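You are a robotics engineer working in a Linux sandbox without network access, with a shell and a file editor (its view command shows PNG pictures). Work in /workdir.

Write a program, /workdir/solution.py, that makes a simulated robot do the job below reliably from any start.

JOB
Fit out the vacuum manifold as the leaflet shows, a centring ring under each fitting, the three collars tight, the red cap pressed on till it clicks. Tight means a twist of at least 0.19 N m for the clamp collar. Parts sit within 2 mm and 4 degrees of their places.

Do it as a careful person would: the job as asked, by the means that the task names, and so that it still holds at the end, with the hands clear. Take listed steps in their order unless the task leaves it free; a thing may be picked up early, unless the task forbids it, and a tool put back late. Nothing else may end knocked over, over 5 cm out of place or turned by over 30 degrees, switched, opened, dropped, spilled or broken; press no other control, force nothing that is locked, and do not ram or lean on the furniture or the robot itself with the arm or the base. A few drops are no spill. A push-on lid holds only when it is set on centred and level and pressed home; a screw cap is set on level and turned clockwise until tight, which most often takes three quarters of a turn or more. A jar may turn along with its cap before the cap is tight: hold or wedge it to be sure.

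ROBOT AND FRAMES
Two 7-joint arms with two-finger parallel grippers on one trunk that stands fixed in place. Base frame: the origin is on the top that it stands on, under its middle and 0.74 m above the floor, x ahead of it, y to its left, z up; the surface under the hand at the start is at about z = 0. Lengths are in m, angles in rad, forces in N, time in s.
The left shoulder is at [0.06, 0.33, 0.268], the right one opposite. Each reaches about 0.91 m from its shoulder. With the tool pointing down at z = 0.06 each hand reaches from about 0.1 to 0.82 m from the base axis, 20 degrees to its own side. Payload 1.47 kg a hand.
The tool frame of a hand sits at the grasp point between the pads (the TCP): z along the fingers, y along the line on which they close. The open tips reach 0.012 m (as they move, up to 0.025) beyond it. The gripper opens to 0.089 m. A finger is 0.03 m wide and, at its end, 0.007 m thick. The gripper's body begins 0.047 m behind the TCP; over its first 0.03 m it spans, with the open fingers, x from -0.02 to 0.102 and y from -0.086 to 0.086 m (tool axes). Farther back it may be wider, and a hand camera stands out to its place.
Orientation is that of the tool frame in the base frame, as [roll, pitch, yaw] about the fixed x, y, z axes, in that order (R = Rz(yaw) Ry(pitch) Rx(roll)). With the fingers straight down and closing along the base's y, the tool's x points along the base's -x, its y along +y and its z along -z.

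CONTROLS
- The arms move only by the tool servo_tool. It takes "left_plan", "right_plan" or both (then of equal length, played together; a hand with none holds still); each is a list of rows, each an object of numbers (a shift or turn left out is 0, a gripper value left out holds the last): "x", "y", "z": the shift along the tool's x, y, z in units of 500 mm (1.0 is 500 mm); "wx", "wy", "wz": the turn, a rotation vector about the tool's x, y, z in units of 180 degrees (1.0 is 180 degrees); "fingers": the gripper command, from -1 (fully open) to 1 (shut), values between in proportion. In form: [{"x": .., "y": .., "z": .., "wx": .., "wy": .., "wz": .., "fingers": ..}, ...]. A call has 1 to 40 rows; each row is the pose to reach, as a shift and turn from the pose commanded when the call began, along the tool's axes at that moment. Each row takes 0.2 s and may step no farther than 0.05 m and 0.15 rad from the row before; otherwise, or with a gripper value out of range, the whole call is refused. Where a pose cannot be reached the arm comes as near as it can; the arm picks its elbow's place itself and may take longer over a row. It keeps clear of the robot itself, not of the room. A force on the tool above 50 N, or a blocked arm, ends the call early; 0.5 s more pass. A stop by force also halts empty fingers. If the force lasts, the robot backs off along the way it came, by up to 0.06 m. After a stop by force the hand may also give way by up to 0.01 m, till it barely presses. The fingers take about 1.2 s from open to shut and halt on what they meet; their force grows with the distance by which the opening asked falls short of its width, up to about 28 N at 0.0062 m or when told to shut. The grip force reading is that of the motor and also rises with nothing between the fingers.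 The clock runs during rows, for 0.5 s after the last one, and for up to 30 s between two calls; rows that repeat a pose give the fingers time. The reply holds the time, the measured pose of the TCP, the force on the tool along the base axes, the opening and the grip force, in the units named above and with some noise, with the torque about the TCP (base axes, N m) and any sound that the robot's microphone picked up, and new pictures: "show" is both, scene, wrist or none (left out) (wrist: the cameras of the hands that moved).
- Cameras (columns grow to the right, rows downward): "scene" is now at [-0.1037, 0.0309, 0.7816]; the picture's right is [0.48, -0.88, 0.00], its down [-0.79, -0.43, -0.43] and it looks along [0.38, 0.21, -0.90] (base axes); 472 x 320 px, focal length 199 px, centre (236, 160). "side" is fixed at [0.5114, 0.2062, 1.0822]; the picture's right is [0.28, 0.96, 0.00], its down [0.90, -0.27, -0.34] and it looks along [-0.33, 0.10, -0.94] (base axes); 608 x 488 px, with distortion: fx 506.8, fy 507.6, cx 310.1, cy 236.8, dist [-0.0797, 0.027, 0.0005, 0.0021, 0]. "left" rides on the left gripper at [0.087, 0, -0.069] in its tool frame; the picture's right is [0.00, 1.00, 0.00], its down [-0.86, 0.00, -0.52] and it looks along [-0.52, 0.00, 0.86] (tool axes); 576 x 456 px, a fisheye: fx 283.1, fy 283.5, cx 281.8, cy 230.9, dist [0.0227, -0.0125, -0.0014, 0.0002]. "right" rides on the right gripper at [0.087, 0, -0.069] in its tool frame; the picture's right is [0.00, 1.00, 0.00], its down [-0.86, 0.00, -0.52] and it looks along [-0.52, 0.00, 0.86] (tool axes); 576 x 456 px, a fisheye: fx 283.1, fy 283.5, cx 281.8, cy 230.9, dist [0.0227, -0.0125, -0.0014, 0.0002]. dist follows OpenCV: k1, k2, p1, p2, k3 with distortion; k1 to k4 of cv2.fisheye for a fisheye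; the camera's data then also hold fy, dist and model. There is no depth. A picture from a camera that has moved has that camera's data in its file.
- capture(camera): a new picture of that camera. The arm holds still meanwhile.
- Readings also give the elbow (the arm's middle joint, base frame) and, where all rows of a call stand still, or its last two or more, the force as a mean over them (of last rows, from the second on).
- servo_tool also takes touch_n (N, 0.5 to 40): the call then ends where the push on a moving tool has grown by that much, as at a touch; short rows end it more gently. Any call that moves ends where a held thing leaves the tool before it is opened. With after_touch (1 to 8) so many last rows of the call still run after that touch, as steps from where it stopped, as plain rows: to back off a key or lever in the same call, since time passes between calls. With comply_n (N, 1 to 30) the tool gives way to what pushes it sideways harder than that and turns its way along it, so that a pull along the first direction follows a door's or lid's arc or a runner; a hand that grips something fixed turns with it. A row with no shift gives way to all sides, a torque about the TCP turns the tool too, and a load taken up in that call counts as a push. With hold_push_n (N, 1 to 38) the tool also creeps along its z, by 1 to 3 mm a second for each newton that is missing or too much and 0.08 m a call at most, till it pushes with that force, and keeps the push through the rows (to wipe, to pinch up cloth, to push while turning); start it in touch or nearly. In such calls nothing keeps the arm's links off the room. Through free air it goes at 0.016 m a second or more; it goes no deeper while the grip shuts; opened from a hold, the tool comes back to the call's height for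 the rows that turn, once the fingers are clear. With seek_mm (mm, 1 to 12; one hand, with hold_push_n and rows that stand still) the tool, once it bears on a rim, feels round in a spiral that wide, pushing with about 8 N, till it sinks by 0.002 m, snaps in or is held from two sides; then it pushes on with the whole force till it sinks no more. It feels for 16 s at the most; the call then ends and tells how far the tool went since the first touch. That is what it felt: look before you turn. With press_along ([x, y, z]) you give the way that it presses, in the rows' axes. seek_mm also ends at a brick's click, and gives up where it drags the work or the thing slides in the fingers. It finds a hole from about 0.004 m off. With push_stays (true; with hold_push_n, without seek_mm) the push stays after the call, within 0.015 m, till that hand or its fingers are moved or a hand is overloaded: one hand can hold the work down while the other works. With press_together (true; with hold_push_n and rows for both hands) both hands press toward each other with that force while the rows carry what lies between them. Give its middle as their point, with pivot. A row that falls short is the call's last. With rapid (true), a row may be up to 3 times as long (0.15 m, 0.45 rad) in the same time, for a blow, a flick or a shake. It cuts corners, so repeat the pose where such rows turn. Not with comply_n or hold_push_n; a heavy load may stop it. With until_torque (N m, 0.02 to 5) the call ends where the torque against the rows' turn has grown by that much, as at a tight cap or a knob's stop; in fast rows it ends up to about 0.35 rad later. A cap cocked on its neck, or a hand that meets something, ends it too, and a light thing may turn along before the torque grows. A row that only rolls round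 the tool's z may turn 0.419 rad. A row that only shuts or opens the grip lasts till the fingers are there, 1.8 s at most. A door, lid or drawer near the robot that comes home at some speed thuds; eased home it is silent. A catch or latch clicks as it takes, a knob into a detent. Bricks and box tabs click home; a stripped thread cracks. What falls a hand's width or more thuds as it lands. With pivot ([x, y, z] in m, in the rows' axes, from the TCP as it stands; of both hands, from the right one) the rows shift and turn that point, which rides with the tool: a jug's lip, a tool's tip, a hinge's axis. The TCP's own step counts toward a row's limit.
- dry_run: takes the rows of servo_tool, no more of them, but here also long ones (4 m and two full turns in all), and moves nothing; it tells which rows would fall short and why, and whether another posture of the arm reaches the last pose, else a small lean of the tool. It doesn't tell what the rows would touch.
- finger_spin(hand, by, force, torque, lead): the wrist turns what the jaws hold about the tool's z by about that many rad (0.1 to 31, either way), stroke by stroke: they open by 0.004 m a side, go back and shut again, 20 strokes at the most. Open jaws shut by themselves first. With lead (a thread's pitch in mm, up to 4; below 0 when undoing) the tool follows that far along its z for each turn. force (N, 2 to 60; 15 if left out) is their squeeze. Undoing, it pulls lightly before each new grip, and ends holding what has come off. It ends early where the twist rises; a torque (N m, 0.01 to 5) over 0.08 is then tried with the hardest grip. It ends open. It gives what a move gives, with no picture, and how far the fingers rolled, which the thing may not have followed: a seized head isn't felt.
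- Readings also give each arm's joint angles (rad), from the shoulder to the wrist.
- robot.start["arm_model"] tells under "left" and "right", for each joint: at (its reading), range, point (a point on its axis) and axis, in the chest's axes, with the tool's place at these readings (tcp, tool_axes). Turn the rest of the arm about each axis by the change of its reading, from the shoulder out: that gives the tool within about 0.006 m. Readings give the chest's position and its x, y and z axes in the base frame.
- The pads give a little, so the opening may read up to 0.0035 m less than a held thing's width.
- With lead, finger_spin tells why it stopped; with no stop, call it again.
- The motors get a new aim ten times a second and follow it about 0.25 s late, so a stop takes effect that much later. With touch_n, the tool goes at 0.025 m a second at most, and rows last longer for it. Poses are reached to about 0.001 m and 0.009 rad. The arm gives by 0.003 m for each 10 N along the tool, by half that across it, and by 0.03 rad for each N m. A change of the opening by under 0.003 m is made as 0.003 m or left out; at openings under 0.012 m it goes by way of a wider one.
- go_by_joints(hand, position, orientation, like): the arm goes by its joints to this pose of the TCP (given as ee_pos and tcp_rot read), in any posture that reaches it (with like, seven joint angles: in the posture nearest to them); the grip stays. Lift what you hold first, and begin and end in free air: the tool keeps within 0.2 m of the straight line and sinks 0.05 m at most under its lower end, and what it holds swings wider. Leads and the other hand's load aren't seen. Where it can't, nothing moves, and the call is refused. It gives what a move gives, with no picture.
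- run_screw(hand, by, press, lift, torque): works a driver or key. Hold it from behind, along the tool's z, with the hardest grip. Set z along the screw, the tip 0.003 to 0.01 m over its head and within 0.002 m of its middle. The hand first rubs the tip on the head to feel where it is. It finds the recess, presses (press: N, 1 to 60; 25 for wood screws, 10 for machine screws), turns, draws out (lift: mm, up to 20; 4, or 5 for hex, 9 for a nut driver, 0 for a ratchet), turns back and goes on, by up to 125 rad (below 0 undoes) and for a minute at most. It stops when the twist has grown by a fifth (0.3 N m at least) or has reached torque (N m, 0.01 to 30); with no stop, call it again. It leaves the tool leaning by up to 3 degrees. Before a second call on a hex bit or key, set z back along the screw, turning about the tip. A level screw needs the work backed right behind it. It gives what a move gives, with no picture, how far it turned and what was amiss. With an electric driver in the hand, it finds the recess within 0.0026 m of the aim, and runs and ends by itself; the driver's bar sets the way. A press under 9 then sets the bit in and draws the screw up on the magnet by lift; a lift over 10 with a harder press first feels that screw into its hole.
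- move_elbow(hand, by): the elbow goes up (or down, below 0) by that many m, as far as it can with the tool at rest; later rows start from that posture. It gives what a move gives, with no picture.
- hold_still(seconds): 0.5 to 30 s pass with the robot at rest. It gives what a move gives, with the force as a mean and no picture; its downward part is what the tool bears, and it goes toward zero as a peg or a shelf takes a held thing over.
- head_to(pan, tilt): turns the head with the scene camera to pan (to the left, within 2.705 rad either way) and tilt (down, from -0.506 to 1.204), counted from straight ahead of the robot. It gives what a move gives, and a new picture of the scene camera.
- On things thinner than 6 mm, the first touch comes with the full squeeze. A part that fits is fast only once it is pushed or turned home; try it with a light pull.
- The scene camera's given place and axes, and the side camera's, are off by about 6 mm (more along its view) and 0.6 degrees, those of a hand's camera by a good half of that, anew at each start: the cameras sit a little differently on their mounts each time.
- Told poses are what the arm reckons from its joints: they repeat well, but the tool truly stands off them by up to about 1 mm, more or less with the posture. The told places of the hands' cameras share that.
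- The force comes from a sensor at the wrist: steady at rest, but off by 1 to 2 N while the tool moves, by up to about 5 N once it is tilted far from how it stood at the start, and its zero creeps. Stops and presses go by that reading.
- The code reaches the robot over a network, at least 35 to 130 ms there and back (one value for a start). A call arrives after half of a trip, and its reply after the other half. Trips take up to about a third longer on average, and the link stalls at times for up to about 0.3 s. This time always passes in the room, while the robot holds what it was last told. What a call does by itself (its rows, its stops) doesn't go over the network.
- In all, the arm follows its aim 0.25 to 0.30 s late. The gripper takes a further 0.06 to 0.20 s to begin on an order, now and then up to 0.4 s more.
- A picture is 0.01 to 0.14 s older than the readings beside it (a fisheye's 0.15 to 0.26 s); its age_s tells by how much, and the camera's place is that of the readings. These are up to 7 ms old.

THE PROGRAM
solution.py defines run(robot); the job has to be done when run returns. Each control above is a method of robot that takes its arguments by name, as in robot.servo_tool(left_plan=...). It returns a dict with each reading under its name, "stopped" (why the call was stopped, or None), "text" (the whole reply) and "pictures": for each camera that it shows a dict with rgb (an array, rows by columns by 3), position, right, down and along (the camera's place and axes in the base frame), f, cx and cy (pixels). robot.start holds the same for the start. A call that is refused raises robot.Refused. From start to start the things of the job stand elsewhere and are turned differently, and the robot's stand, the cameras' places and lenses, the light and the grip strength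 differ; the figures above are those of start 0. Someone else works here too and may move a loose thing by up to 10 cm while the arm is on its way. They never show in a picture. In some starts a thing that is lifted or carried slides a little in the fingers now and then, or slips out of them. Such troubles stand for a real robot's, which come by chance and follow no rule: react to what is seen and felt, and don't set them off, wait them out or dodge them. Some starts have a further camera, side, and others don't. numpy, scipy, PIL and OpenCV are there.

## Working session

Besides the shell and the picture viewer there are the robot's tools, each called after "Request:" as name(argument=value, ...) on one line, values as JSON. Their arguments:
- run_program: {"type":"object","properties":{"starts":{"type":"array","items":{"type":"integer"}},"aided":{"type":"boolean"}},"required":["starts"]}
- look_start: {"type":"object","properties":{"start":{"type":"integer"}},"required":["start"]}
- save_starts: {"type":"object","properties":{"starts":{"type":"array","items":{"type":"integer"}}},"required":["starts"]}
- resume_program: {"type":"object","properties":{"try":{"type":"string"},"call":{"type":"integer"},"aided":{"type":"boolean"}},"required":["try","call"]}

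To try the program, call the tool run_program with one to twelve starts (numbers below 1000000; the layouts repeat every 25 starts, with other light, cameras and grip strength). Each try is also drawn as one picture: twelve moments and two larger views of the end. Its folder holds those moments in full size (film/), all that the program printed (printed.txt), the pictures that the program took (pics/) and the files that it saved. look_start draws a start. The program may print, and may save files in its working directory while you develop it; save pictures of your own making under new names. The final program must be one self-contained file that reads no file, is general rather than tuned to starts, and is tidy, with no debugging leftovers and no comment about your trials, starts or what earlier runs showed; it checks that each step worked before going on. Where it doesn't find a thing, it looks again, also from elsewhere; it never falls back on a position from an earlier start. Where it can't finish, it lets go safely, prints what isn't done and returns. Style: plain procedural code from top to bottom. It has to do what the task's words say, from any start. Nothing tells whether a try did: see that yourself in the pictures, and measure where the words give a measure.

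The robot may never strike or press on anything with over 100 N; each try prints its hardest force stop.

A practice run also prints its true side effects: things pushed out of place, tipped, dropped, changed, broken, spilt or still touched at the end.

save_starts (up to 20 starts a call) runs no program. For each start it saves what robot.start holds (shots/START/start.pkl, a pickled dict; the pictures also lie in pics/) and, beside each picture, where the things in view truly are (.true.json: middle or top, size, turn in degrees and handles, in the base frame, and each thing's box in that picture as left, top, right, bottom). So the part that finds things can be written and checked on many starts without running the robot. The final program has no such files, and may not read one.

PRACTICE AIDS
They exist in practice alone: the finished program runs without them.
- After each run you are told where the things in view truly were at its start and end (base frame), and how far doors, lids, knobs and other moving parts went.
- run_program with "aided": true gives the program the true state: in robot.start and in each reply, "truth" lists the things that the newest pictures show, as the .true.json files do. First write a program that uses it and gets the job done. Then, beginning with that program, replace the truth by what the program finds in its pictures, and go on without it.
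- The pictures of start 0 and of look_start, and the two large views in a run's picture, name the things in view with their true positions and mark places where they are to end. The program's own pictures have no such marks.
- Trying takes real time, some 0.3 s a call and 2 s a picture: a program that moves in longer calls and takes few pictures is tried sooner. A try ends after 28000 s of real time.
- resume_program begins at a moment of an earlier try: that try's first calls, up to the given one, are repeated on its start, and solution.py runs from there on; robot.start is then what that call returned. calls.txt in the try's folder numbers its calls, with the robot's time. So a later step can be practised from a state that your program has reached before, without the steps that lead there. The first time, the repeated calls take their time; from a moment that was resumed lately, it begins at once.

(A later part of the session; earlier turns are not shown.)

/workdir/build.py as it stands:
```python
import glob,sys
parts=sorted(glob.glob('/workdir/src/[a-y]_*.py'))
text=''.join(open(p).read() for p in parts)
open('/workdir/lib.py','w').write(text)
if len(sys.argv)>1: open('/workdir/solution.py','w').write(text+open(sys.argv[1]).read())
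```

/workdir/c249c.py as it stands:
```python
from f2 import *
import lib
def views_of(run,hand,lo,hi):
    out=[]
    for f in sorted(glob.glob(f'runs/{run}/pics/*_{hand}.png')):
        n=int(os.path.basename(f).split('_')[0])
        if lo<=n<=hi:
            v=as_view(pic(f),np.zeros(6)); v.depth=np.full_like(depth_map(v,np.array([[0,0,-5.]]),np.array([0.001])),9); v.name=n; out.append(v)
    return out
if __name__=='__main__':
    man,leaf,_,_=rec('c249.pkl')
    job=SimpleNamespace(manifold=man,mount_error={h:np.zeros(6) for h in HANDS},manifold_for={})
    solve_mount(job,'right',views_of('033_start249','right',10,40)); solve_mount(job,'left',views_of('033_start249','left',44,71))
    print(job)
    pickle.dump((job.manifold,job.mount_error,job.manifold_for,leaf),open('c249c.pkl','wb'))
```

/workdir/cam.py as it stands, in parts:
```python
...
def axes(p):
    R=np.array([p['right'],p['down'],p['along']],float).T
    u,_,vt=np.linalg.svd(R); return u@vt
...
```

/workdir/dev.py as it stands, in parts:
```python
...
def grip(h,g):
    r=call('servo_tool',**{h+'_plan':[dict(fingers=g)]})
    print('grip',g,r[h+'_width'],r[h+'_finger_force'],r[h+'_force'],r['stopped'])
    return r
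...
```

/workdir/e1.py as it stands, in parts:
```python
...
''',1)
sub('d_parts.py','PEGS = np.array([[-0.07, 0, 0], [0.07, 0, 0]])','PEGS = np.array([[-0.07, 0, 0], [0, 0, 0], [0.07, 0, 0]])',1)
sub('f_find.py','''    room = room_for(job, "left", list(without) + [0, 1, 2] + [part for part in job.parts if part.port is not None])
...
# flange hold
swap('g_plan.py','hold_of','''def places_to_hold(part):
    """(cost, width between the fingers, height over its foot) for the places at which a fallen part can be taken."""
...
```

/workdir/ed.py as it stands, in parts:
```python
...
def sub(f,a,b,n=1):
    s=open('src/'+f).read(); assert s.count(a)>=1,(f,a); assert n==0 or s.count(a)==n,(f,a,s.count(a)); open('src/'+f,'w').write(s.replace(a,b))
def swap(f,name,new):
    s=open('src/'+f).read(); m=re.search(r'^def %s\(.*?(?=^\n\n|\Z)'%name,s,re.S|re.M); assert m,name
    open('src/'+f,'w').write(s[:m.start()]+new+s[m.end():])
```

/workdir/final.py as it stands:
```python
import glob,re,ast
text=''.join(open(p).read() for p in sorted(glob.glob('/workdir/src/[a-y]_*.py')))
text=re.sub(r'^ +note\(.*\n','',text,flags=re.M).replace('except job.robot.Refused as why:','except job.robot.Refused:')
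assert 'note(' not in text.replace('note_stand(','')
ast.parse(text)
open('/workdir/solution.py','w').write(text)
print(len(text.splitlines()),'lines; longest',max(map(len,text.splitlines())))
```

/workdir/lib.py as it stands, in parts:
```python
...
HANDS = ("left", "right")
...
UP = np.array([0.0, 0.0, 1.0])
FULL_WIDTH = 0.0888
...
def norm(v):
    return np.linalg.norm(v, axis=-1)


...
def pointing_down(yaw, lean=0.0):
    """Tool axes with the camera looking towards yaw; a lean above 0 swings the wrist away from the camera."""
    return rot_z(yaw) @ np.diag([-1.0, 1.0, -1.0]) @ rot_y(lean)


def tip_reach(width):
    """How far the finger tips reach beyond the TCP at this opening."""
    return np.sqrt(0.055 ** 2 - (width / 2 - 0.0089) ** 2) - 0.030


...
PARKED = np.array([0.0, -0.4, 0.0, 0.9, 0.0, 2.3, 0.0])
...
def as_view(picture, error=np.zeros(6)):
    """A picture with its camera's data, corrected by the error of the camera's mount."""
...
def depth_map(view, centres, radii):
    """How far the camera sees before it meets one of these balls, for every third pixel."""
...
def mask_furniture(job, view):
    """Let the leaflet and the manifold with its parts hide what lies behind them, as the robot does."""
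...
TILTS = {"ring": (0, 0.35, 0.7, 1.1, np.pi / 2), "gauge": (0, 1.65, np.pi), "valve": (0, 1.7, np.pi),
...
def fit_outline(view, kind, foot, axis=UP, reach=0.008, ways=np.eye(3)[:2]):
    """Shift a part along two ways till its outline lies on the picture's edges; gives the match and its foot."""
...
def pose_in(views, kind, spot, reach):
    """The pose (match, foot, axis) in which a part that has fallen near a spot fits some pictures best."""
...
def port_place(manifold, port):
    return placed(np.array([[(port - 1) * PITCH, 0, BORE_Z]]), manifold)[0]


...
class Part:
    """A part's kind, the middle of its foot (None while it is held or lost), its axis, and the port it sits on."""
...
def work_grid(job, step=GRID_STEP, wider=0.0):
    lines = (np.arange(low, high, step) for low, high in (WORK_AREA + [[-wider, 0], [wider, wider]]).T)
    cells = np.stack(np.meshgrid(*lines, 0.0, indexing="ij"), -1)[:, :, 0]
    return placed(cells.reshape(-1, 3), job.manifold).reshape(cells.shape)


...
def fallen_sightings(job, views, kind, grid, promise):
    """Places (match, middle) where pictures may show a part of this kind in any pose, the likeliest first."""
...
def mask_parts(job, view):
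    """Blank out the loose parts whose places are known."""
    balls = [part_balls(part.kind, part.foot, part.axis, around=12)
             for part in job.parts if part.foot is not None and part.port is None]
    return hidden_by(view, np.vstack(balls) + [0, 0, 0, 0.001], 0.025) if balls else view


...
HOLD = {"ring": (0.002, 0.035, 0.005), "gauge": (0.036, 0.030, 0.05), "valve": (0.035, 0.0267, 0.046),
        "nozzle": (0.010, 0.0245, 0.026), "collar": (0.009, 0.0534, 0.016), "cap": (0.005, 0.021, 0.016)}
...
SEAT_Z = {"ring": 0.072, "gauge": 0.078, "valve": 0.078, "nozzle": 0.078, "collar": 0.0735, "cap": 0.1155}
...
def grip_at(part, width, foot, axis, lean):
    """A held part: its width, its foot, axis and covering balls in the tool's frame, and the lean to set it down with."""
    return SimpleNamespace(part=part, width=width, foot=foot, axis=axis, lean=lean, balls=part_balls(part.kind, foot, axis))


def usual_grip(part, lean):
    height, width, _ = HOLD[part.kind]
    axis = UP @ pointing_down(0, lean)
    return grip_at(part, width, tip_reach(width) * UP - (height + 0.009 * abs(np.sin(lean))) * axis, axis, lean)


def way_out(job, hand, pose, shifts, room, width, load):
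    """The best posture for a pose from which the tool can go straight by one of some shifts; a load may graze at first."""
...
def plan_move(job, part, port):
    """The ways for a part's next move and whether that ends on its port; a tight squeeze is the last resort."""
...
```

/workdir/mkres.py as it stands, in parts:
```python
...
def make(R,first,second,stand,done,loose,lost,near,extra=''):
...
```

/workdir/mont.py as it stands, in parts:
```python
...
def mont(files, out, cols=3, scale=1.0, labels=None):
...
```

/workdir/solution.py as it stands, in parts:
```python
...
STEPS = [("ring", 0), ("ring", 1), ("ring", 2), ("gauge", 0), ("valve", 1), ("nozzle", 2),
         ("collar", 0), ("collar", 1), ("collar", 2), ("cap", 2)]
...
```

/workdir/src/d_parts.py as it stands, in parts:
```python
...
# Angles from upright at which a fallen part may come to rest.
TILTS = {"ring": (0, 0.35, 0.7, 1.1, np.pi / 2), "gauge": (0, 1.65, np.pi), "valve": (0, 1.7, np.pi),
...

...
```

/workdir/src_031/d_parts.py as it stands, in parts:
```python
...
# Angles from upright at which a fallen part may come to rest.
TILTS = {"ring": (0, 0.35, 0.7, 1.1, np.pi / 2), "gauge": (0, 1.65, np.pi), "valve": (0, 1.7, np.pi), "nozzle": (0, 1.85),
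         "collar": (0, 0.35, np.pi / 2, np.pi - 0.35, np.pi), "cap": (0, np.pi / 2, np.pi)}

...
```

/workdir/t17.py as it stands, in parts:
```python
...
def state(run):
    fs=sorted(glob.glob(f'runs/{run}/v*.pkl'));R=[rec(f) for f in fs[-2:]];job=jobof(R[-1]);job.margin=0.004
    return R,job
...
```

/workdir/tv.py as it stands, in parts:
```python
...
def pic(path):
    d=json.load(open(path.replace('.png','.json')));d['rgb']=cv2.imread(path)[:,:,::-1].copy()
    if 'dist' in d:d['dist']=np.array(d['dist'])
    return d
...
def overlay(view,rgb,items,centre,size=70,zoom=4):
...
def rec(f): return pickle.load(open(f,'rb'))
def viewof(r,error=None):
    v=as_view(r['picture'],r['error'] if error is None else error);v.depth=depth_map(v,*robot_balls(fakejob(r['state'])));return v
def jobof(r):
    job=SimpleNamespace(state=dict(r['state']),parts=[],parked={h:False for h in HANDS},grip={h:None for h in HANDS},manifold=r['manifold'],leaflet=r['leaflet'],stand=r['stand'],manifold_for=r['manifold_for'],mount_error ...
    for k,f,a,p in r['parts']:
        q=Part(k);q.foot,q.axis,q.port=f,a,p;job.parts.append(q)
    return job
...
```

```bash
cd /workdir && cp final_041.py solution.py && cat src/a_kin.py | sed -n 40,215p
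```

```text
    (7, (-0.035, -0.012, -0.095), (-0.035, 0.012, -0.095), 0.018)]
# Balls of one finger: x, y beyond the pad, height over the tip, radius.
FINGER_BALLS = np.array([
    [-0.011, 0.0035, 0.004, 0.0045], [0, 0.0035, 0.004, 0.0045], [0.011, 0.0035, 0.004, 0.0045],
    [-0.009, 0.005, 0.015, 0.007], [0.009, 0.005, 0.015, 0.007],
    [-0.007, 0.008, 0.029, 0.009], [0.007, 0.008, 0.029, 0.009],
    [0, 0.016, 0.045, 0.016], [0, 0.025, 0.063, 0.017]])
# The camera mast: capsules (from, to, radius), and the middle and half size of the plate at its foot.
MAST = [((0, 0, 0.02), (0, 0, 0.06), 0.046), ((-0.078, 0, 0.1), (-0.078, 0, 0.1), 0.035),
        ((0, 0, 0.1), (-0.16, 0, 0.76), 0.024), ((-0.16, 0, 0.8), (-0.16, 0, 0.8), 0.11)]
MAST_PLATE = np.array([[-0.003, 0, 0.098], [0.077, 0.028, 0.009]])


def unit(v):
    return v / (np.linalg.norm(v, axis=-1, keepdims=True) + 1e-12)


def norm(v):
    return np.linalg.norm(v, axis=-1)


def dot(a, b):
    return (a * b).sum(-1)


def wrap(angle):
    return (angle + np.pi) % (2 * np.pi) - np.pi


def rot_z(angle):
    angle = np.asarray(angle, float)
    c, s, o = np.cos(angle), np.sin(angle), np.zeros_like(angle)
    return np.stack([c, -s, o, s, c, o, o, o, o + 1], -1).reshape(angle.shape + (3, 3))


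def rot_y(angle):
    angle = np.asarray(angle, float)
    c, s, o = np.cos(angle), np.sin(angle), np.zeros_like(angle)
    return np.stack([c, o, s, o, o + 1, o, -s, o, c], -1).reshape(angle.shape + (3, 3))


def from_rotvec(vector):
    return Rotation.from_rotvec(vector).as_matrix()


def to_rotvec(matrix):
    return Rotation.from_matrix(matrix).as_rotvec()


def pointing_down(yaw, lean=0.0):
    """Tool axes with the camera looking towards yaw; a lean above 0 swings the wrist away from the camera."""
    return rot_z(yaw) @ np.diag([-1.0, 1.0, -1.0]) @ rot_y(lean)


def tip_reach(width):
    """How far the finger tips reach beyond the TCP at this opening."""
    return np.sqrt(0.055 ** 2 - (width / 2 - 0.0089) ** 2) - 0.030


def frames(hand, joints):
    """Place and axes of the seven joints and of the tool."""
    angles = np.asarray(joints, float) * SIGN[hand]
    place = np.broadcast_to(SHOULDER[hand], angles.shape[:-1] + (3,))
    axes = np.broadcast_to(np.eye(3), angles.shape[:-1] + (3, 3))
    out = []
    for j in range(7):
        place = place + axes @ LINKS[j]
        axes = axes @ (rot_y if j % 2 else rot_z)(angles[..., j])
        out.append((place, axes))
    out.append((place + axes[..., 2] * FLANGE_TO_TCP, axes @ FLIP))
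    return out


def postures(hand, place, axes, count=120):
    """Joint angles that reach a tool pose, in closed form for a sweep of the last joint."""
    a7 = np.linspace(-2.9, 2.9, count)
    r6 = axes @ FLIP @ rot_z(-a7)
    wrist = place - axes[:, 2] * FLANGE_TO_TCP - r6 @ LINKS[6] - SHOULDER[hand]
    reach = norm(wrist)
    upper, fore = LINKS[2] + LINKS[3], LINKS[4]
    y6 = r6[:, :, 1]
    flat = wrist - dot(wrist, y6)[:, None] * y6
    found = []
    with np.errstate(invalid="ignore", divide="ignore"):
        a4 = (np.arccos((reach ** 2 - upper @ upper - fore @ fore) / (2 * norm(upper) * norm(fore)))
              + np.arctan2(upper[0], upper[2]) - np.arctan2(fore[0], fore[2]))
        local = upper @ rot_y(a4) + fore
        cosine = (local[:, 2] / norm(flat))[:, None]
        for cone, side in itertools.product((1, -1), (1, -1)):
            z4 = cosine * unit(flat) + cone * np.sqrt(1 - cosine ** 2) * np.cross(y6, unit(flat))
            x4 = (wrist - local[:, 2:] * z4) / local[:, :1]
            r4 = np.stack([x4, np.cross(z4, x4), z4], -1)
            r3, rest = r4 @ rot_y(-a4), np.swapaxes(r4, 1, 2) @ r6
            found.append(np.stack([
                np.arctan2(side * r3[:, 1, 2], side * r3[:, 0, 2]), side * np.arccos(r3[:, 2, 2]),
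                np.arctan2(side * r3[:, 2, 1], -side * r3[:, 2, 0]), a4,
                np.arctan2(-rest[:, 0, 1], rest[:, 1, 1]), np.arctan2(-rest[:, 2, 0], rest[:, 2, 2]), a7], -1))
    joints = np.concatenate(found) * SIGN[hand]
    return joints[((joints > LOW + 0.1) & (joints < HIGH - 0.1)).all(1)]


def follow(hand, joints, place, axes):
    """The postures (steps, arms, 7) that arms pass while their tools go straight to a pose."""
    joints = np.array(joints, float).reshape(-1, 7)
    from_place, from_axes = (np.array(a) for a in frames(hand, joints)[7])
    turn = to_rotvec(axes @ np.swapaxes(from_axes, 1, 2))
    steps = int(max(2, np.ceil(norm(place - from_place).max() / 0.015), np.ceil(norm(turn).max() / 0.12)))
    passed = []
    for share in np.arange(1, steps + 1) / steps:
        aim_place, aim_axes = from_place + share * (place - from_place), from_rotvec(share * turn) @ from_axes
        for _ in range(2):
            chain = frames(hand, joints)
            spins = np.stack([chain[j][1][:, :, 1 if j % 2 else 2] * SIGN[hand][j] for j in range(7)], 1)
            levers = np.stack([chain[7][0] - chain[j][0] for j in range(7)], 1)
            jac = np.concatenate([np.cross(spins, levers), spins], 2)
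            error = np.concatenate([aim_place - chain[7][0], to_rotvec(aim_axes @ np.swapaxes(chain[7][1], 1, 2))], 1)
            step = jac @ np.linalg.solve(np.swapaxes(jac, 1, 2) @ jac + 1e-4 * np.eye(6), error[:, :, None])
            joints = joints + np.clip(step[:, :, 0], -0.3, 0.3)
        passed.append(joints)
    passed = np.array(passed)
    lost = (norm(frames(hand, joints)[7][0] - place) > 0.002) | ((passed < LOW + 0.03) | (passed > HIGH - 0.03)).any((0, 2))
    return passed, ~lost


# ---------------------------------------------------------------- clearance

def arm_balls(hand):
    rows = []
    for frame, a, b, radius in ARM_CAPSULES:
        count = int(np.ceil(norm(np.subtract(b, a)) / radius)) + 1
        rows += [(frame, *point, radius) for point in np.linspace(a, b, count)]
    return np.array(rows) * [1, 1, -1 if hand == "left" else 1, 1, 1]


ARM_BALLS = {hand: arm_balls(hand) for hand in HANDS}


def hand_balls(width, load=None):
    """Balls (x, y, z, radius) of the fingers and of what they hold, in the tool's frame."""
    finger = FINGER_BALLS * [1, 1, -1, 1] + [0, width / 2, tip_reach(width), 0]
    knuckle = np.append((finger[-1, :3] + [0, 0.035, -0.09]) / 2, 0.018)
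    side = np.vstack([finger, knuckle])
    return np.vstack([side, side * [1, -1, 1, 1]] + ([] if load is None else [load]))


def body_balls(hand, joints, width, load=None):
    """Centres (postures, balls, 3), radii and frame numbers of a whole arm."""
    extra = hand_balls(width, load)
    balls = np.vstack([ARM_BALLS[hand], np.c_[np.full(len(extra), 7), extra]])
    chain = frames(hand, np.reshape(joints, (-1, 7)))
    link = balls[:, 0].astype(int)
    centres = np.concatenate([chain[j][0][:, None] + balls[link == j, 1:4] @ np.swapaxes(chain[j][1], 1, 2)
                              for j in np.unique(link)], 1)
    return centres, balls[:, 4], link


def gap_to_capsule(points, a, b, radius):
    a, span = np.asarray(a, float), np.subtract(b, a)
    along = np.clip((points - a) @ span / (span @ span + 1e-12), 0, 1)
    return norm(points - a - along[..., None] * span) - radius


def gap_to_post(points, x, y, radius, top):
    out, over = np.hypot(points[..., 0] - x, points[..., 1] - y) - radius, points[..., 2] - top
    return np.hypot(np.maximum(out, 0), np.maximum(over, 0)) + np.minimum(np.maximum(out, over), 0)


def gap_to_balls(points, centres, radii):
    squares = dot(points, points)[..., None] + dot(centres, centres) - 2 * points @ centres.T
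    return (np.sqrt(np.maximum(squares, 0)) - radii).min(-1)


def gap_to_things(points, room):
    """Distance to the things on the table, less the berth that each is given."""
    gap = np.full(points.shape[:-1], 1.0)
    for post in room["posts"]:
```

```bash
cd /workdir && cmp solution.py final_041.py && python3 - <<'E'
from ed import *
sub('d_parts.py','''TILTS = {"ring": (0, 0.35, 0.7, 1.1, np.pi / 2), "gauge": (0, 1.65, np.pi), "valve": (0, 1.7, np.pi), "nozzle": (0, 1.85),
         "collar": (0, 0.35, np.pi / 2, np.pi - 0.35, np.pi), "cap": (0, np.pi / 2, np.pi)}''',
'''TILTS = {"ring": (0, 0.35, 0.7, 1.1, np.pi / 2), "gauge": (0, 1.65, np.pi), "valve": (0, 1.7, np.pi),
         "nozzle": (0, 1.85, np.pi), "collar": (0, 0.35, np.pi / 2, np.pi - 0.35, np.pi), "cap": (0, np.pi / 2, np.pi)}''')
E
python3 build.py && timeout 560 python3 f2.py
```

```text
 0 n=10 l1.4/rin-0.25 l2.0 l1.5 l0.7 r0.7 l1.3/noz-0.50 r1.3 r0.9 l0.8 r0.5 17s
 1 n=10 l1.1 l1.0 l1.4 l0.4 l0.3 r0.3/noz-0.25 r2.7 r2.2 r0.9 r0.8 13s
 2 n=10 l1.5 l1.8 l1.4 r0.2 r0.7/val-0.25 l0.5 r1.2 r1.6 r2.0 r1.1/cap-0.25 18s
 3 n=10 l2.7 l1.9 l1.4 l0.9 l1.0 l0.5 r1.2 r1.3 l0.7 r1.3/cap-0.25 13s
 4 n=10 l1.5 l1.5 l1.3 r0.2 l0.5 l0.5 r1.7/col-0.25 l7.6 r1.1 r1.2/cap-0.25 16s
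 5 n=10 l1.3 l1.3 l1.2 r0.6 l0.8 r0.3 r1.4 r0.8/col-0.25 l2.0 r0.9 14s
 6 n=10 l1.5 l1.9 l2.1 l0.4 r0.2 l1.1 r1.5 r1.0 r1.2 r1.0/cap-0.25 13s
 7 n=10 l0.9 l1.0 l1.2 l0.4 r0.6/val-0.25 l0.8 r2.5 r2.3 r0.9 r0.8 14s
 8 n=10 l1.4 l1.5 l1.3 l0.3 r0.3 r0.3 r1.2 l1.1 l0.9 r0.8 16s
 9 n=10 l1.5 l2.0 l2.1 r0.4/gau0.25 l0.6 l1.2 r2.1/col-0.25!STAGE r0.7 l3.1 r0.9 17s
10 n=10 l1.2/rin-0.25 r1.8 l3.0 r0.3 r0.6 l1.7 l1.6 l0.7/col0.25 r2.4/col-0.25 l0.5 19s
11 n=10 l1.4 l1.4 l1.3 l0.3 r1.3 r0.3 r1.2 r2.2/col-0.25 r1.9 l0.9 13s
12 n=10 l1.6 l1.5 l1.4 r0.2 l0.4 r0.6 r2.5 l1.3 l1.2/col-0.25 r1.6/cap-0.25 14s
13 n=10 l1.5 l2.0 l2.2 l0.4 r0.3/val0.25 l1.5 r1.5 r1.4 l2.8 l1.1/cap-0.50 14s
14 n=10 l1.5 l1.5 l1.4 r0.2 l1.7 r0.5 r1.8/col-0.25 r0.9 l0.8/col-0.25 l1.1/cap-0.50 18s
15 n=10 l1.4 l1.5 l1.3 r0.3 r1.1/val-0.25 r0.4 r2.6/col0.25 l1.0 r2.3/col-0.25 r1.0/cap-0.50 17s
16 n=10 l1.5/rin-0.25 l2.4 l1.6 r0.5/gau-0.25 l0.7 r1.1/noz-0.25 r1.3 r1.1 l0.7 r0.7 18s
18 n=10 r0.9/rin-0.25 l6.7 l2.7 r1.8/gau0.80 r0.3 r1.0 l2.0 l0.7 l0.6 r1.2 17s
19 n=10 r0.9 l1.4 l1.3 r0.4 l0.4 l0.9 r1.2 r1.2/col-0.25 l1.8/col-0.25 r0.8/cap-0.25 14s
20 n=10 l1.2 l1.3 l1.2 r0.3/gau-0.25 l1.0 l0.5 r2.0 r2.0 l1.1 l0.8 14s
21 n=10 l3.1 l1.4 l0.9 l2.0/gau-0.25 l2.0/val-0.25 l0.5 r1.2 l1.2 l0.7 r1.2/cap-0.50 13s
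22 n=10 l1.4 l1.5 l1.3 l0.4 r0.2 l0.6 l1.6/col-0.25 l0.6/col-0.25 r1.0/col-0.25 l0.9 14s
23 n=10 l1.5/rin-0.25 l2.1 l1.5 l1.2 r0.3 l0.7 r2.3 r1.0/col-0.25 r0.6 l1.2 17s
24 n=10 l1.6 l1.6 l1.4 r0.4 l0.5 l0.5 r1.3 r0.7/col-0.25 r0.9 l1.7 14s
```

```bash
cd /workdir && grep -h -E "^ring[0-2] . c[0-9.]+ l0.25>" runs/02[0-9]*/log.txt runs/03*/log.txt 2>/dev/null | cut -c1-330 | head -40; echo; grep -h -E "^ring[0-2] . c[0-9.]+ l0.00>0.00" runs/02[0-9]*/log.txt runs/03*/log.txt | grep -o "touch \[[^]]*\]; v[0-9]* set" | sed 's/.*\[//; s/\].*//' | awk '{print $3}' | sort -n | awk '{a[NR]=$1} END{print NR, a[1], a[int(NR*.05)], a[int(NR*.25)], a[int(NR/2)], a[int(NR*.75)], a[int(NR*.95)], a[NR]}'; grep -h -E "^ring[0-2] . c[0-9.]+ l0.00>0.00" runs/02[0-9]*/log.txt runs/03*/log.txt | awk '{n=gsub(/touch/,"touch"); c[n]++} END{for(k in c) print k, c[k]}'
```

```text
ring0 l c1.1 l0.25>-0.25 ; v25 hover 0.54 [0.9 0.2 0. ]; v26 near 0.56 [-0.   0.4]; v27 grip 0.64  [0.1]; seat 0.77 [-0.1 -0.3]; touch [-0.1 -0.3 -1.1]; v28 set 0.74 [ 0.4 -0.6]; 
ring0 l c1.6 l0.25>-0.25 ; v24 hover 0.64 [0.2 0.8 0. ]; v25 near 0.51 [-0.1 -0.3]; v26 grip 0.65  [0.4]; seat 0.72 [-0.3  0.1]; touch [ 0.5  0.3 -0.6]; v27 set 0.68 [ 1.  -0.1]; 
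ring0 r c1.0 l0.25>-0.25 ; v30 hover 0.71 [-2.2  1.4  0. ]; v31 near 0.52 [ 0.1 -0.1]; 
ring0 r c1.0 l0.25>-0.25 ; v43 hover 0.64 [-6.7  1.3  0. ]; v44 near 0.62 [0.3 0.1]; v45 grip 0.59  [-0.8]; seat 0.81/1.0 [ 0.4 -0. ]; touch [0.6 0.5 0.4]; v46 set 0.74 [0.  0.5]; 
ring1 l c1.2 l0.25>-0.25 ; v34 hover 0.70 [-0.2 -0.1  0. ]; v35 near 0.13/0.20; 
ring1 l c1.4 l0.25>-0.25 ; v36 hover 0.13 [-10.8  10.8  16. ]; 
ring0 r c1.0 l0.25>-0.25 ; v31 hover 0.71 [-2.2  1.2  0. ]; v32 near 0.51/0.51; 
ring0 l c1.7 l0.25>-0.25 ; v24 hover 0.64 [-0.8  0.4  0. ]; v25 near 0.50/0.50; 
ring0 l c1.4 l0.25>-0.25 ; v34 hover 0.66 [-0.7  2.6  0. ]; v35 near 0.53/0.53; v36 grip 0.58  [0.4]; seat 0.79/1.0 [-0.   0.2]; touch [ 0.5 -0.3 -0.7]; v37 set 0.71 [0.4 0.4]; 
ring0 r c1.0 l0.25>-0.25 ; v30 hover 0.72 [-0.3 -0.2  0. ]; v31 near 0.54/0.54; v32 grip 0.54  [0.8]; seat 0.80/1.0 [-0. -0.]; touch [ 0.   0.5 -1.1]; v33 set 0.78 [0.3 0.8]; 
ring0 l c1.1 l0.25>-0.25 ; v25 hover 0.56 [-0.9  0.8  0. ]; v26 near 0.55/0.55; 
ring0 l c1.7 l0.25>-0.25 ; v24 hover 0.67 [-0.7  1.8  0. ]; v25 near 0.51/0.51; <<call 99 servo_tool ['heard: thud']>> 
ring1 l c2.0 l0.25>-0.35 <<stage>>; v47 hover 0.57 [0.5 0.1 0. ]; v48 near 0.56/0.55; 
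ring0 r c1.0 l0.25>-0.25 ; v30 hover 0.72 [2.  1.4 0. ]; v31 near 0.55/0.55; 
ring0 r c1.1 l0.25>-0.25 ; v60 hover 0.63 [0.5 0.1 0. ]; v61 near 0.61/0.61; v62 grip 0.58  [0.9]; seat 0.78/1.0 [ 0.1 -0.1]; touch [-0.1  0.1 -0.9]; v63 set 0.72 [-0.1  0.6]; 
ring0 l c1.0 l0.25>-0.25 ; v25 hover 0.58 [-0.5 -0.4  0. ]; v26 near 0.56/0.56; v27 grip 0.63  [0.7]; seat 0.80/1.0 [-0.6  0.1]; touch [-0.1 -0.1  0.4]; v28 set 0.76 [-0.  -0.7]; 
ring0 l c1.4 l0.25>-0.25 ; v28 hover 0.63 [0.4 1.3 0. ]; v29 near 0.52/0.52; v30 grip 0.53  [1.3]; seat 0.78/1.0 [ 0.1 -0.2]; touch [ 0.7 -0.2  1. ]; v31 set 0.72 [0.5 0.3]; 
ring0 l c1.6 l0.25>-0.25 ; v24 hover 0.64 [1.2 2.  0. ]; v25 near 0.50/0.50; 
ring0 l c1.3 l0.25>-0.25 ; v34 hover 0.65 [-0.2  0.1  0. ]; v35 near 0.53/0.53; 
ring1 l c1.2 l0.25>-0.25 ; v38 hover 0.70 [ 0.4 -0.2  0. ]; v39 near 0.61/0.61; v40 grip 0.56  [-0.3]; seat 0.77/1.0 [ 0.1 -0.2]; touch [0.  0.7 0.6]; v41 set 0.71 [ 0.6 -0.6]; 
ring0 l c1.0 l0.25>-0.25 ; v25 hover 0.59 [-0.4  0.6  0. ]; v26 near 0.56/0.56; v27 grip 0.55  [0.]; seat 0.79/1.0 [0.3 0.3]; touch [ 0.3 -0.1  0.1]; v28 set 0.78 [-0.2 -1.3]; 

201 -0.8 -0.6 0.1 0.4 0.7 1.3 5.
0 39
1 193
3 3
5 1
6 1
14 3
```

```bash
cd /workdir && python3 - <<'E'
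from ed import *
swap('g_plan.py','usual_grip','''def usual_grip(part, lean):
    """The hold on a standing part. Leaning fingers take a ring near their lower corners, to reach farther round it."""
    height, width, _ = HOLD[part.kind]
    axis = UP @ pointing_down(0, lean)
    aside, overhang = (-0.006 * np.sign(axis[0]), 0.005) if part.kind == "ring" else (0.0, 0.009)
    return grip_at(part, width, [aside, 0, tip_reach(width)] - (height + overhang * abs(np.sin(lean))) * axis, axis, lean)
''')
E
python3 build.py && grep -n "def usual_grip" -A10 lib.py && python3 - <<'E'
from tv import *
for lean in (0,-0.25,0.25,-0.5):
    g=usual_grip(Part('ring'),lean);ax=pointing_down(0,lean);tcp=-ax@g.foot
    print(lean,g.foot,[round(1000*(tcp+ax@[x,0,tip_reach(.035)])[2],1) for x in (-.015,g.foot[0],.015)])
E
timeout 500 python3 f2.py 0 10 16 18 23 21 9 3
```

```text
1302:def usual_grip(part, lean):
1303-    """The hold on a standing part. Leaning fingers take a ring near their lower corners, to reach farther round it."""
1304-    height, width, _ = HOLD[part.kind]
1305-    axis = UP @ pointing_down(0, lean)
1306-    aside, overhang = (-0.006 * np.sign(axis[0]), 0.005) if part.kind == "ring" else (0.0, 0.009)
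1307-    return grip_at(part, width, [aside, 0, tip_reach(width)] - (height + overhang * abs(np.sin(lean))) * axis, axis, lean)
1308-
1309-
1310-def way_out(job, hand, pose, shifts, room, width, load):
1311-    """The best posture for a pose from which the tool can go straight by one of some shifts; a load may graze at first."""
1312-    joints, costs = (found[:4] for found in ranked_postures(job, hand, pose, room, width, margin=job.margin))
0 [-0.      0.      0.0263] [np.float64(2.0), np.float64(2.0), np.float64(2.0)]
-0.25 [0.0068 0.     0.0275] [np.float64(8.4), np.float64(3.0), np.float64(1.0)]
0.25 [-0.0068  0.      0.0275] [np.float64(1.0), np.float64(3.0), np.float64(8.4)]
-0.5 [0.0081 0.     0.0282] [np.float64(14.5), np.float64(3.4), np.float64(0.1)]
 0 n=10 l1.4/rin-0.25 l2.0 l1.5 l0.7 r0.7 l1.3/noz-0.50 r1.3 r0.9 l0.8 r0.5 14s
10 n=10 r1.1/rin-0.25 r1.8 l3.0 r0.3 r0.6 l1.7 l1.6 l0.7/col0.25 r2.4/col-0.25 l0.5 17s
16 n=10 l1.5/rin-0.25 l2.4 l1.6 r0.5/gau-0.25 l0.7 r1.1/noz-0.25 r1.3 r1.1 l0.7 r0.7 16s
18 n=10 r0.9/rin-0.25 l6.7 l2.7 r1.8/gau0.80 r0.3 r1.0 l2.0 l0.7 l0.6 r1.2 15s
23 n=10 l1.5/rin-0.25 l2.1 l1.5 l1.2 r0.3 l0.7 r2.3 r1.0/col-0.25 r0.6 l1.2 14s
21 n=10 l3.1 l1.4 l0.9 l2.0/gau-0.25 l2.0/val-0.25 l0.5 r1.2 l1.2 l0.7 r1.2/cap-0.50 12s
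 9 n=10 l1.5 l2.0 l2.1 r0.4/gau0.25 l0.6 l1.2 r2.1/col-0.25!STAGE r0.7 l3.1 r0.9 14s
 3 n=10 l2.7 l1.9 l1.4 l0.9 l1.0 l0.5 r1.2 r1.3 l0.7 r1.3/cap-0.25 11s
```

```bash
cd /workdir && python3 - <<'E'
from mkres import *
make('041_start321',('right',10,40),('left',43,70),[0.252,0.484,np.radians(-93)],5,
 (("collar",.364,.062),("collar",.417,-.126),("collar",.14,-.092),("cap",.301,.136)),'nozzle',[0.434,0.451,0.1],'\nSTEPS = STEPS[:6]\n')
E
cat x7.py; python3 build.py hx.py; tail -c 300 solution.py; grep -n "src/" final.py build.py
```

```text
# dev only: go on from a resumed moment
def get_bearings(job):
    job.manifold, job.leaflet = np.array([0.252615, 0.199471, -1.574189]), np.array([0.532319, 0.228283, -1.777221])
    job.mount_error.update(left=np.array([-0.000865, -0.001054, -0.001691, -0.00514, 0.009789, 0.002871]), right=np.array([-0.001965, 0.002949, 0.003123, 0.005079, 0.006726, 0.002106]))
    job.manifold_for.update(left=np.array([0.252615, 0.199471, -1.574189]), right=np.array([0.253241, 0.199909, -1.570271]))
    job.stand = np.array([0.252, 0.484, -1.623156])
    for hand in HANDS:
        job.aim[hand], job.parked[hand] = tool_pose(job, hand), False
    for kind, port in STEPS[:5]:
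        part = next(p for p in job.parts if p.kind == kind and p.foot is None)
        part.port, part.foot = port, np.append(port_place(job.manifold, port)[:2], SEAT_Z[kind])
    for kind, x, y in (('collar', 0.364, 0.062), ('collar', 0.417, -0.126), ('collar', 0.14, -0.092), ('cap', 0.301, 0.136)):
        next(p for p in job.parts if p.kind == kind and p.foot is None).foot = np.array([x, y, 0.0])
    lose(job, lost_parts(job)[0], np.array([0.434, 0.451, 0.1]))

STEPS = STEPS[:6]
d, x, y in (('collar', 0.364, 0.062), ('collar', 0.417, -0.126), ('collar', 0.14, -0.092), ('cap', 0.301, 0.136)):
        next(p for p in job.parts if p.kind == kind and p.foot is None).foot = np.array([x, y, 0.0])
    lose(job, lost_parts(job)[0], np.array([0.434, 0.451, 0.1]))

STEPS = STEPS[:6]
final.py:2:text=''.join(open(p).read() for p in sorted(glob.glob('/workdir/src/[a-y]_*.py')))
build.py:2:parts=sorted(glob.glob('/workdir/src/[a-y]_*.py'))
```

Request:
resume_program(try="041_start321", call=332)

```text
start 321: the program ran to its end; ended at 639 s after 37 calls; force stops 0; side effects: none; picture: runs/052_start321/film.png
truly, at the start (base frame, m): centring ring middle [0.256, 0.554, 0.021], turned -93.0 degrees; gauge head middle [0.118, 0.441, 0.035], turned -29.0 degrees; centring ring middle [0.252, 0.484, 0.021], turned -93.0 degrees; vent valve middle [0.011, 0.442, 0.028], turned -5.0 degrees; centring ring middle [0.248, 0.414, 0.021], turned -93.0 degrees; hose nozzle middle [0.455, 0.486, 0.027], turned -138.0 degrees; clamp collar middle [0.364, 0.062, 0.011], turned -35.0 degrees; clamp collar middle [0.417, -0.126, 0.011], turned -13.0 degrees; clamp collar middle [0.14, -0.092, 0.011], turned -133.0 degrees; dust cap middle [0.301, 0.136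, 0.012], turned -112.0 degrees; leaflet middle [0.614, 0.197, 0.133], turned -104.0 degrees; ring stand middle [0.252, 0.484, 0.011], turned -93.0 degrees
truly, at the end (base frame, m): centring ring middle [0.253, 0.11, 0.076], turned -160.0 degrees; gauge head middle [0.101, 0.446, 0.017], turned -105.0 degrees; centring ring middle [0.253, 0.2, 0.076], turned -153.0 degrees; vent valve middle [0.253, 0.2, 0.106], turned -109.0 degrees; centring ring middle [0.254, 0.29, 0.076], turned -111.0 degrees; hose nozzle middle [0.253, 0.11, 0.105], turned 77.0 degrees; clamp collar middle [0.364, 0.062, 0.011], turned -35.0 degrees; clamp collar middle [0.417, -0.126, 0.011], turned -13.0 degrees; clamp collar middle [0.14, -0.092, 0.011], turned -133.0 degrees; dust cap middle [0.301, 0.136, 0.012], turned -112.0 degrees
The manifold is fitted out.
```

```bash
cd /workdir && cat runs/052_start321/log.txt; echo; ls runs/052_start321 runs/052_start321/pics | tr '\n' ' '; head -3 runs/052_start321/calls.txt; sed -n 330,335p runs/052_start321/calls.txt
```

```text
v1 v2 v3 inspect 0.44/2 [509.2 554.2  -0.4] [ 0.  0. 10.]; v4 witness 0.49; 0.46 -0.4; 
nozzle2 l c0.2 l0.00>0.00 ; v5 hover 0.45 [0.1 0.3 0. ]; v6 near 0.44/0.44; v7 grip 0.40  [-0.6]; seat 0.77/1.0 [ 0.6 -0.5]; touch [ 0.7  0.2 -0. ]; v8 set 0.36 [0.2 0.2]; 
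runs/052_start321: calls.txt film film.png log.txt pics printed.txt solution.py v001.pkl v002.pkl v003.pkl v004.pkl v005.pkl v006.pkl v007.pkl v008.pkl  runs/052_start321/pics: 377_left.json 377_left.png 382_left.json 382_left.png 385_left.json 385_left.png 388_left.json 388_left.png 391_left.json 391_left.png 395_left.json 395_left.png 401_left.json 401_left.png 407_left.json 407_left.png 415_left.json 415_left.png 1 1.2 s servo_tool
2 3.2 s go_by_joints
3 4.7 s servo_tool
330 573.8 s servo_tool
331 574.9 s hold_still
332 575.0 s capture
333 576.5 s go_by_joints
334 578.0 s go_by_joints
335 579.1 s hold_still
```

View /workdir/runs/052_start321/film.png

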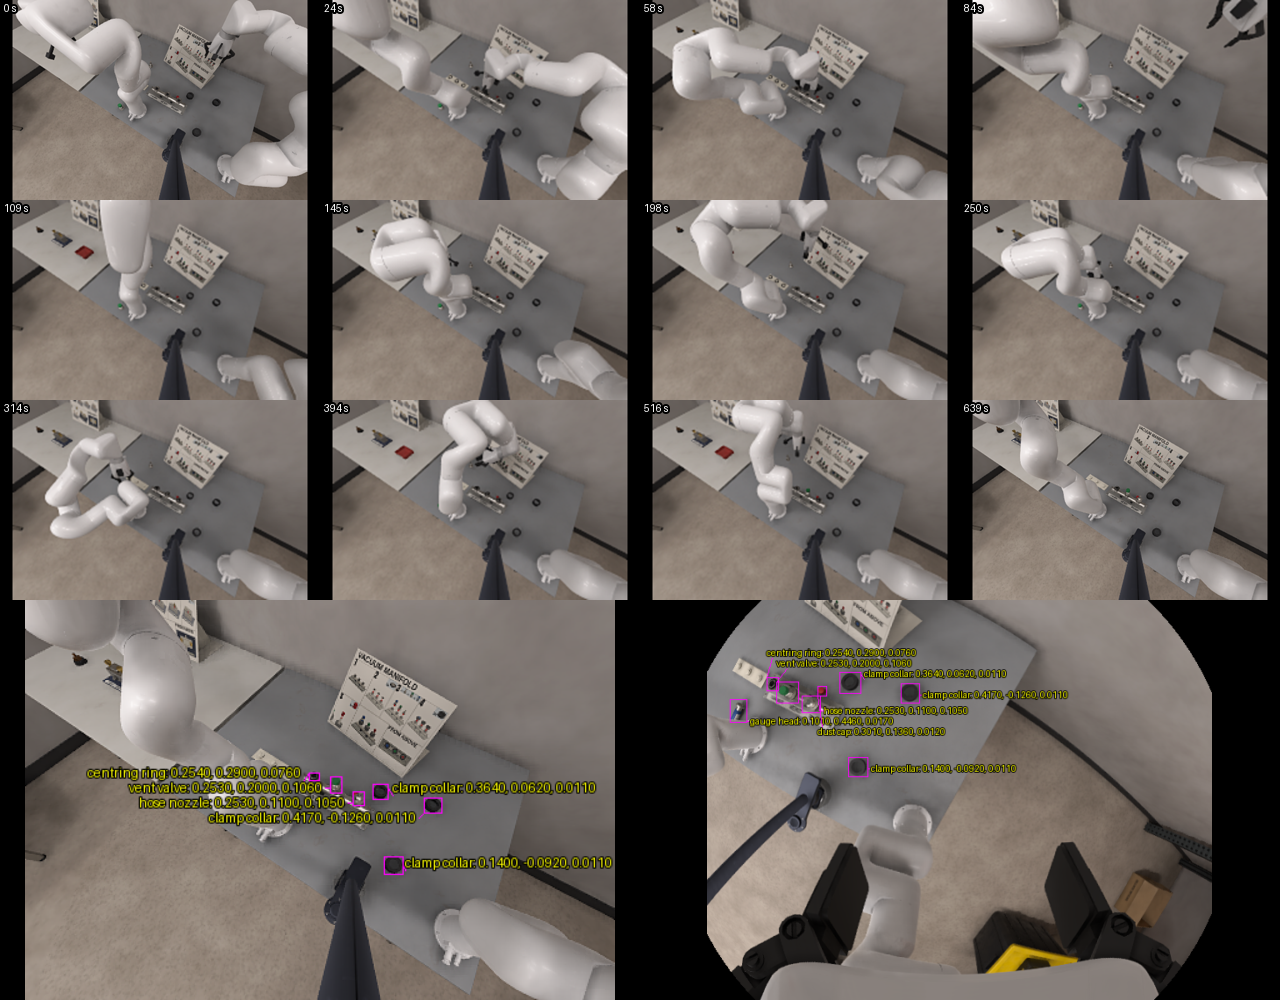

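```bash
cd /workdir && cp final_041.py solution.py && cat > c321.py <<'E'
from c249c import *
import lib
R='041_start321'
job=SimpleNamespace(manifold=np.array([0.252615, 0.199471, -1.574189]),leaflet=np.array([0.532319, 0.228283, -1.777221]),stand=np.array([0.252, 0.484, -1.623156]),
  parts=[],margin=0.004,slack=0.016,graze=0.0,berth=0.015,state={},parked={h:True for h in HANDS},grip={h:None for h in HANDS},shunned=[],rng=np.random.default_rng(0),trail={h:None for h in HANDS})
for h in HANDS: job.state[h+'_joint angles']=PARKED.copy();job.state[h+'_width']=FULL_WIDTH
for kind,port in STEPS[:5]:
    p=Part(kind);p.port,p.foot=port,np.append(port_place(job.manifold,port)[:2],SEAT_Z[kind]);job.parts.append(p)
err=np.array([-0.000865, -0.001054, -0.001691, -0.00514, 0.009789, 0.002871])
def v(n):
    w=as_view(pic(f'runs/{R}/pics/{n}_left.png'),err);w.depth=depth_map(w,np.array([[0,0,-5.]]),np.array([0.001]));return mask_furniture(job,w)
grid=work_grid(job,wider=0.08);near=np.array([0.434,0.451,0.1])
promise=0.03+np.exp(-(norm(grid-near*[1,1,0])/0.12)**2)
for tilts in ((0,1.85),(0,1.85,np.pi)):
    lib.TILTS['nozzle']=tilts;print('tilts',tilts)
    f=fallen_sightings(job,[v(378),v(382),v(385)],'nozzle',grid,promise);print([(round(m,2),s) for m,s in f[:3]])
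    for spot in (f[0][1],np.array([0.434,0.451,0]),np.array([0.455,0.47,0]),np.array([0.415,0.43,0])):
        m,foot,axis=pose_in([v(388),v(391)],'nozzle',spot,0.04);print(spot,round(m,2),foot,axis,[round(fit_outline(v(n),'nozzle',foot,axis,reach=0.004)[0],2) for n in (378,388,391,394,398,402)])
p=Part('nozzle');p.foot,p.axis=foot,axis;job.parts.append(p)
t=time.time();way,on,direct=plan_move(job,p,2);print(way.hand,way.cost,on.cost,direct,way.grip.width,way.grip.foot,way.grip.axis,way.grip.lean,way.axes[:,2],'set down axis',on.axes@way.grip.axis,time.time()-t)
mont([overlay(v(n),pic(f'runs/{R}/pics/{n}_left.png')['rgb'],[('nozzle',foot,axis)],foot+axis*.02,60,4) for n in (378,388,391,402)],'/tmp/m.png',4)
E
python3 c321.py
cat > c321b.py <<'E'
from tv import *
import lib,re
from multiprocessing import Pool
cases=[]
for f in sorted(glob.glob('runs/0[23]*/log.txt')):
    d=os.path.dirname(f)
    for m in re.finditer(r'v(\d+) v(\d+) inspect (\d\.\d+)/2 \[([^\]]*)\] \[([^\]]*)\]; v\d+ witness [\d.]+; ([\d.]+) [-\d.]+; \n(nozzle)',open(f).read()):
        cases.append((d,int(m[1]),int(m[2]),np.array(m[4].split(),float)/1000))
def test(c):
    d,a,b,foot=c;rs=[rec(f'{d}/v{n:03d}.pkl') for n in (a,b)]
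    if sum(p[1] is None for p in rs[0]['parts'])!=1 or not any(p[0]=='nozzle' and p[1] is None for p in rs[0]['parts']): return None
    job=jobof(rs[0]);views=[mask_parts(job,mask_furniture(job,viewof(r))) for r in rs];out=[]
    for tilts in ((0,1.85),(0,1.85,np.pi)):
        lib.TILTS['nozzle']=tilts;out.append(pose_in(views,'nozzle',foot*[1,1,0]+[.008,-.008,0],0.04))
    return d[5:],a,round(out[0][0],2),round(out[1][0],2),round(out[0][2][2],2),round(out[1][2][2],2),round(1000*norm(out[0][1]-out[1][1]),1)
if __name__=='__main__':
    with Pool(2) as P:
        r=[x for x in P.map(test,cases) if x]
    print(len(r),'cases; upright',sum(x[4]>.9 for x in r),'; changed:',[x for x in r if x[6]>1 or abs(x[4]-x[5])>.05])
E
timeout 450 python3 c321b.py
```

```text
tilts (0, 1.85)
[(np.float64(0.39), array([0.4224, 0.4538, 0.    ])), (np.float64(0.38), array([0.2695, 0.3881, 0.    ])), (np.float64(0.29), array([0.2447, 0.4894, 0.    ]))]
[0.4224 0.4538 0.    ] 0.2 [0.4397 0.4485 0.0602] [-0.887   0.2031 -0.4147] [np.float64(0.27), np.float64(0.13), np.float64(0.3), np.float64(0.08), np.float64(0.08), np.float64(0.07)]
[0.434 0.451 0.   ] 0.21 [0.4383 0.4483 0.0598] [-0.8664  0.3308 -0.374 ] [np.float64(0.26), np.float64(0.14), np.float64(0.27), np.float64(0.06), np.float64(0.08), np.float64(0.08)]
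[0.455 0.47  0.   ] 0.19 [0.4232 0.4561 0.0604] [ 0.8203 -0.3593 -0.445 ] [np.float64(0.23), np.float64(0.2), np.float64(0.19), np.float64(0.11), np.float64(0.04), 0.0]
[0.415 0.43  0.   ] 0.21 [0.4384 0.4481 0.0602] [-0.856   0.3319 -0.3964] [np.float64(0.26), np.float64(0.14), np.float64(0.28), np.float64(0.05), np.float64(0.07), np.float64(0.07)]
tilts (0, 1.85, 3.141592653589793)
[(np.float64(0.63), array([0.4308, 0.4533, 0.    ])), (np.float64(0.38), array([0.2695, 0.3881, 0.    ])), (np.float64(0.29), array([0.2447, 0.4894, 0.    ]))]
[0.4308 0.4533 0.    ] 0.44 [0.4326 0.4504 0.0541] [-0. -0. -1.] [np.float64(0.59), np.float64(0.39), np.float64(0.49), np.float64(0.5), np.float64(0.39), np.float64(0.33)]
[0.434 0.451 0.   ] 0.44 [0.4327 0.4505 0.0543] [-0. -0. -1.] [np.float64(0.59), np.float64(0.38), np.float64(0.49), np.float64(0.5), np.float64(0.39), np.float64(0.33)]
[0.455 0.47  0.   ] 0.44 [0.4327 0.4503 0.0541] [-0. -0. -1.] [np.float64(0.59), np.float64(0.39), np.float64(0.49), np.float64(0.5), np.float64(0.39), np.float64(0.33)]
[0.415 0.43  0.   ] 0.44 [0.4329 0.4509 0.054 ] [-0. -0. -1.] [np.float64(0.59), np.float64(0.39), np.float64(0.49), np.float64(0.5), np.float64(0.39), np.float64(0.33)]
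left 1.4279977319427386 0.4263862387609051 False 0.04 [-0.0009  0.      0.0141] [0.435  0.     0.9004] 1.1207963267948964 [ 0.3767 -0.2175 -0.9004] set down axis [-0.5   -0.866  0.   ] 1.5452494621276855
27 cases; upright 10 ; changed: []
```

View /tmp/m.png

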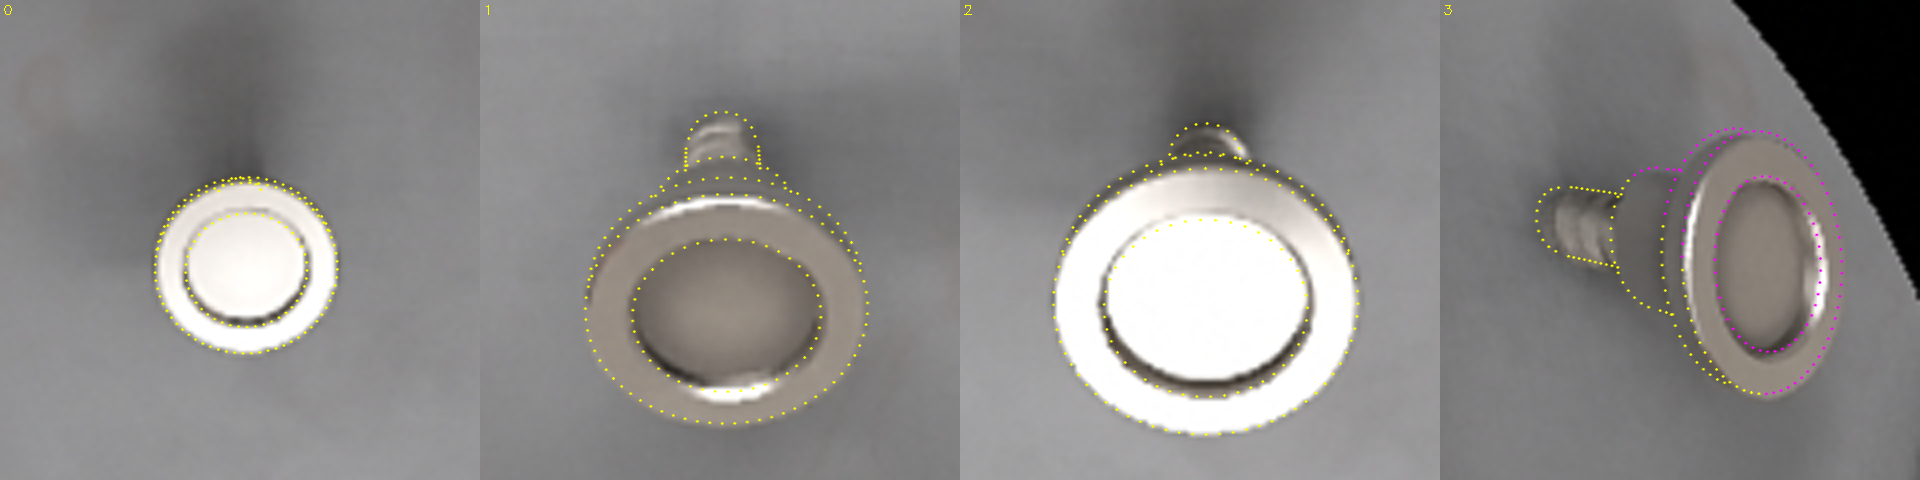

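```bash
cd /workdir && python3 final.py && python3 unused.py && cp solution.py final_053.py && diff final_041.py solution.py
```

```text
1925 lines; longest 126
unused top run
attrs never read {None}
1925 lines; over 130: 0 max 126
['            print(f"Setback: {trouble}.")', '            print(f"Setback: {trouble}.")', '        print(f"Giving up: {trouble}.")', '            print(f"Setback: {trouble}.")', '    print(f"Not done: {left}." if left else "The manifold is fitted out.")']
643,644c643,644
< TILTS = {"ring": (0, 0.35, 0.7, 1.1, np.pi / 2), "gauge": (0, 1.65, np.pi), "valve": (0, 1.7, np.pi), "nozzle": (0, 1.85),
<          "collar": (0, 0.35, np.pi / 2, np.pi - 0.35, np.pi), "cap": (0, np.pi / 2, np.pi)}
---
> TILTS = {"ring": (0, 0.35, 0.7, 1.1, np.pi / 2), "gauge": (0, 1.65, np.pi), "valve": (0, 1.7, np.pi),
>          "nozzle": (0, 1.85, np.pi), "collar": (0, 0.35, np.pi / 2, np.pi - 0.35, np.pi), "cap": (0, np.pi / 2, np.pi)}
1295a1296
>     """The hold on a standing part. Leaning fingers take a ring near their lower corners, to reach farther round it."""
1298c1299,1300
<     return grip_at(part, width, tip_reach(width) * UP - (height + 0.009 * abs(np.sin(lean))) * axis, axis, lean)
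---
>     aside, overhang = (-0.006 * np.sign(axis[0]), 0.005) if part.kind == "ring" else (0.0, 0.009)
>     return grip_at(part, width, [aside, 0, tip_reach(width)] - (height + overhang * abs(np.sin(lean))) * axis, axis, lean)
```

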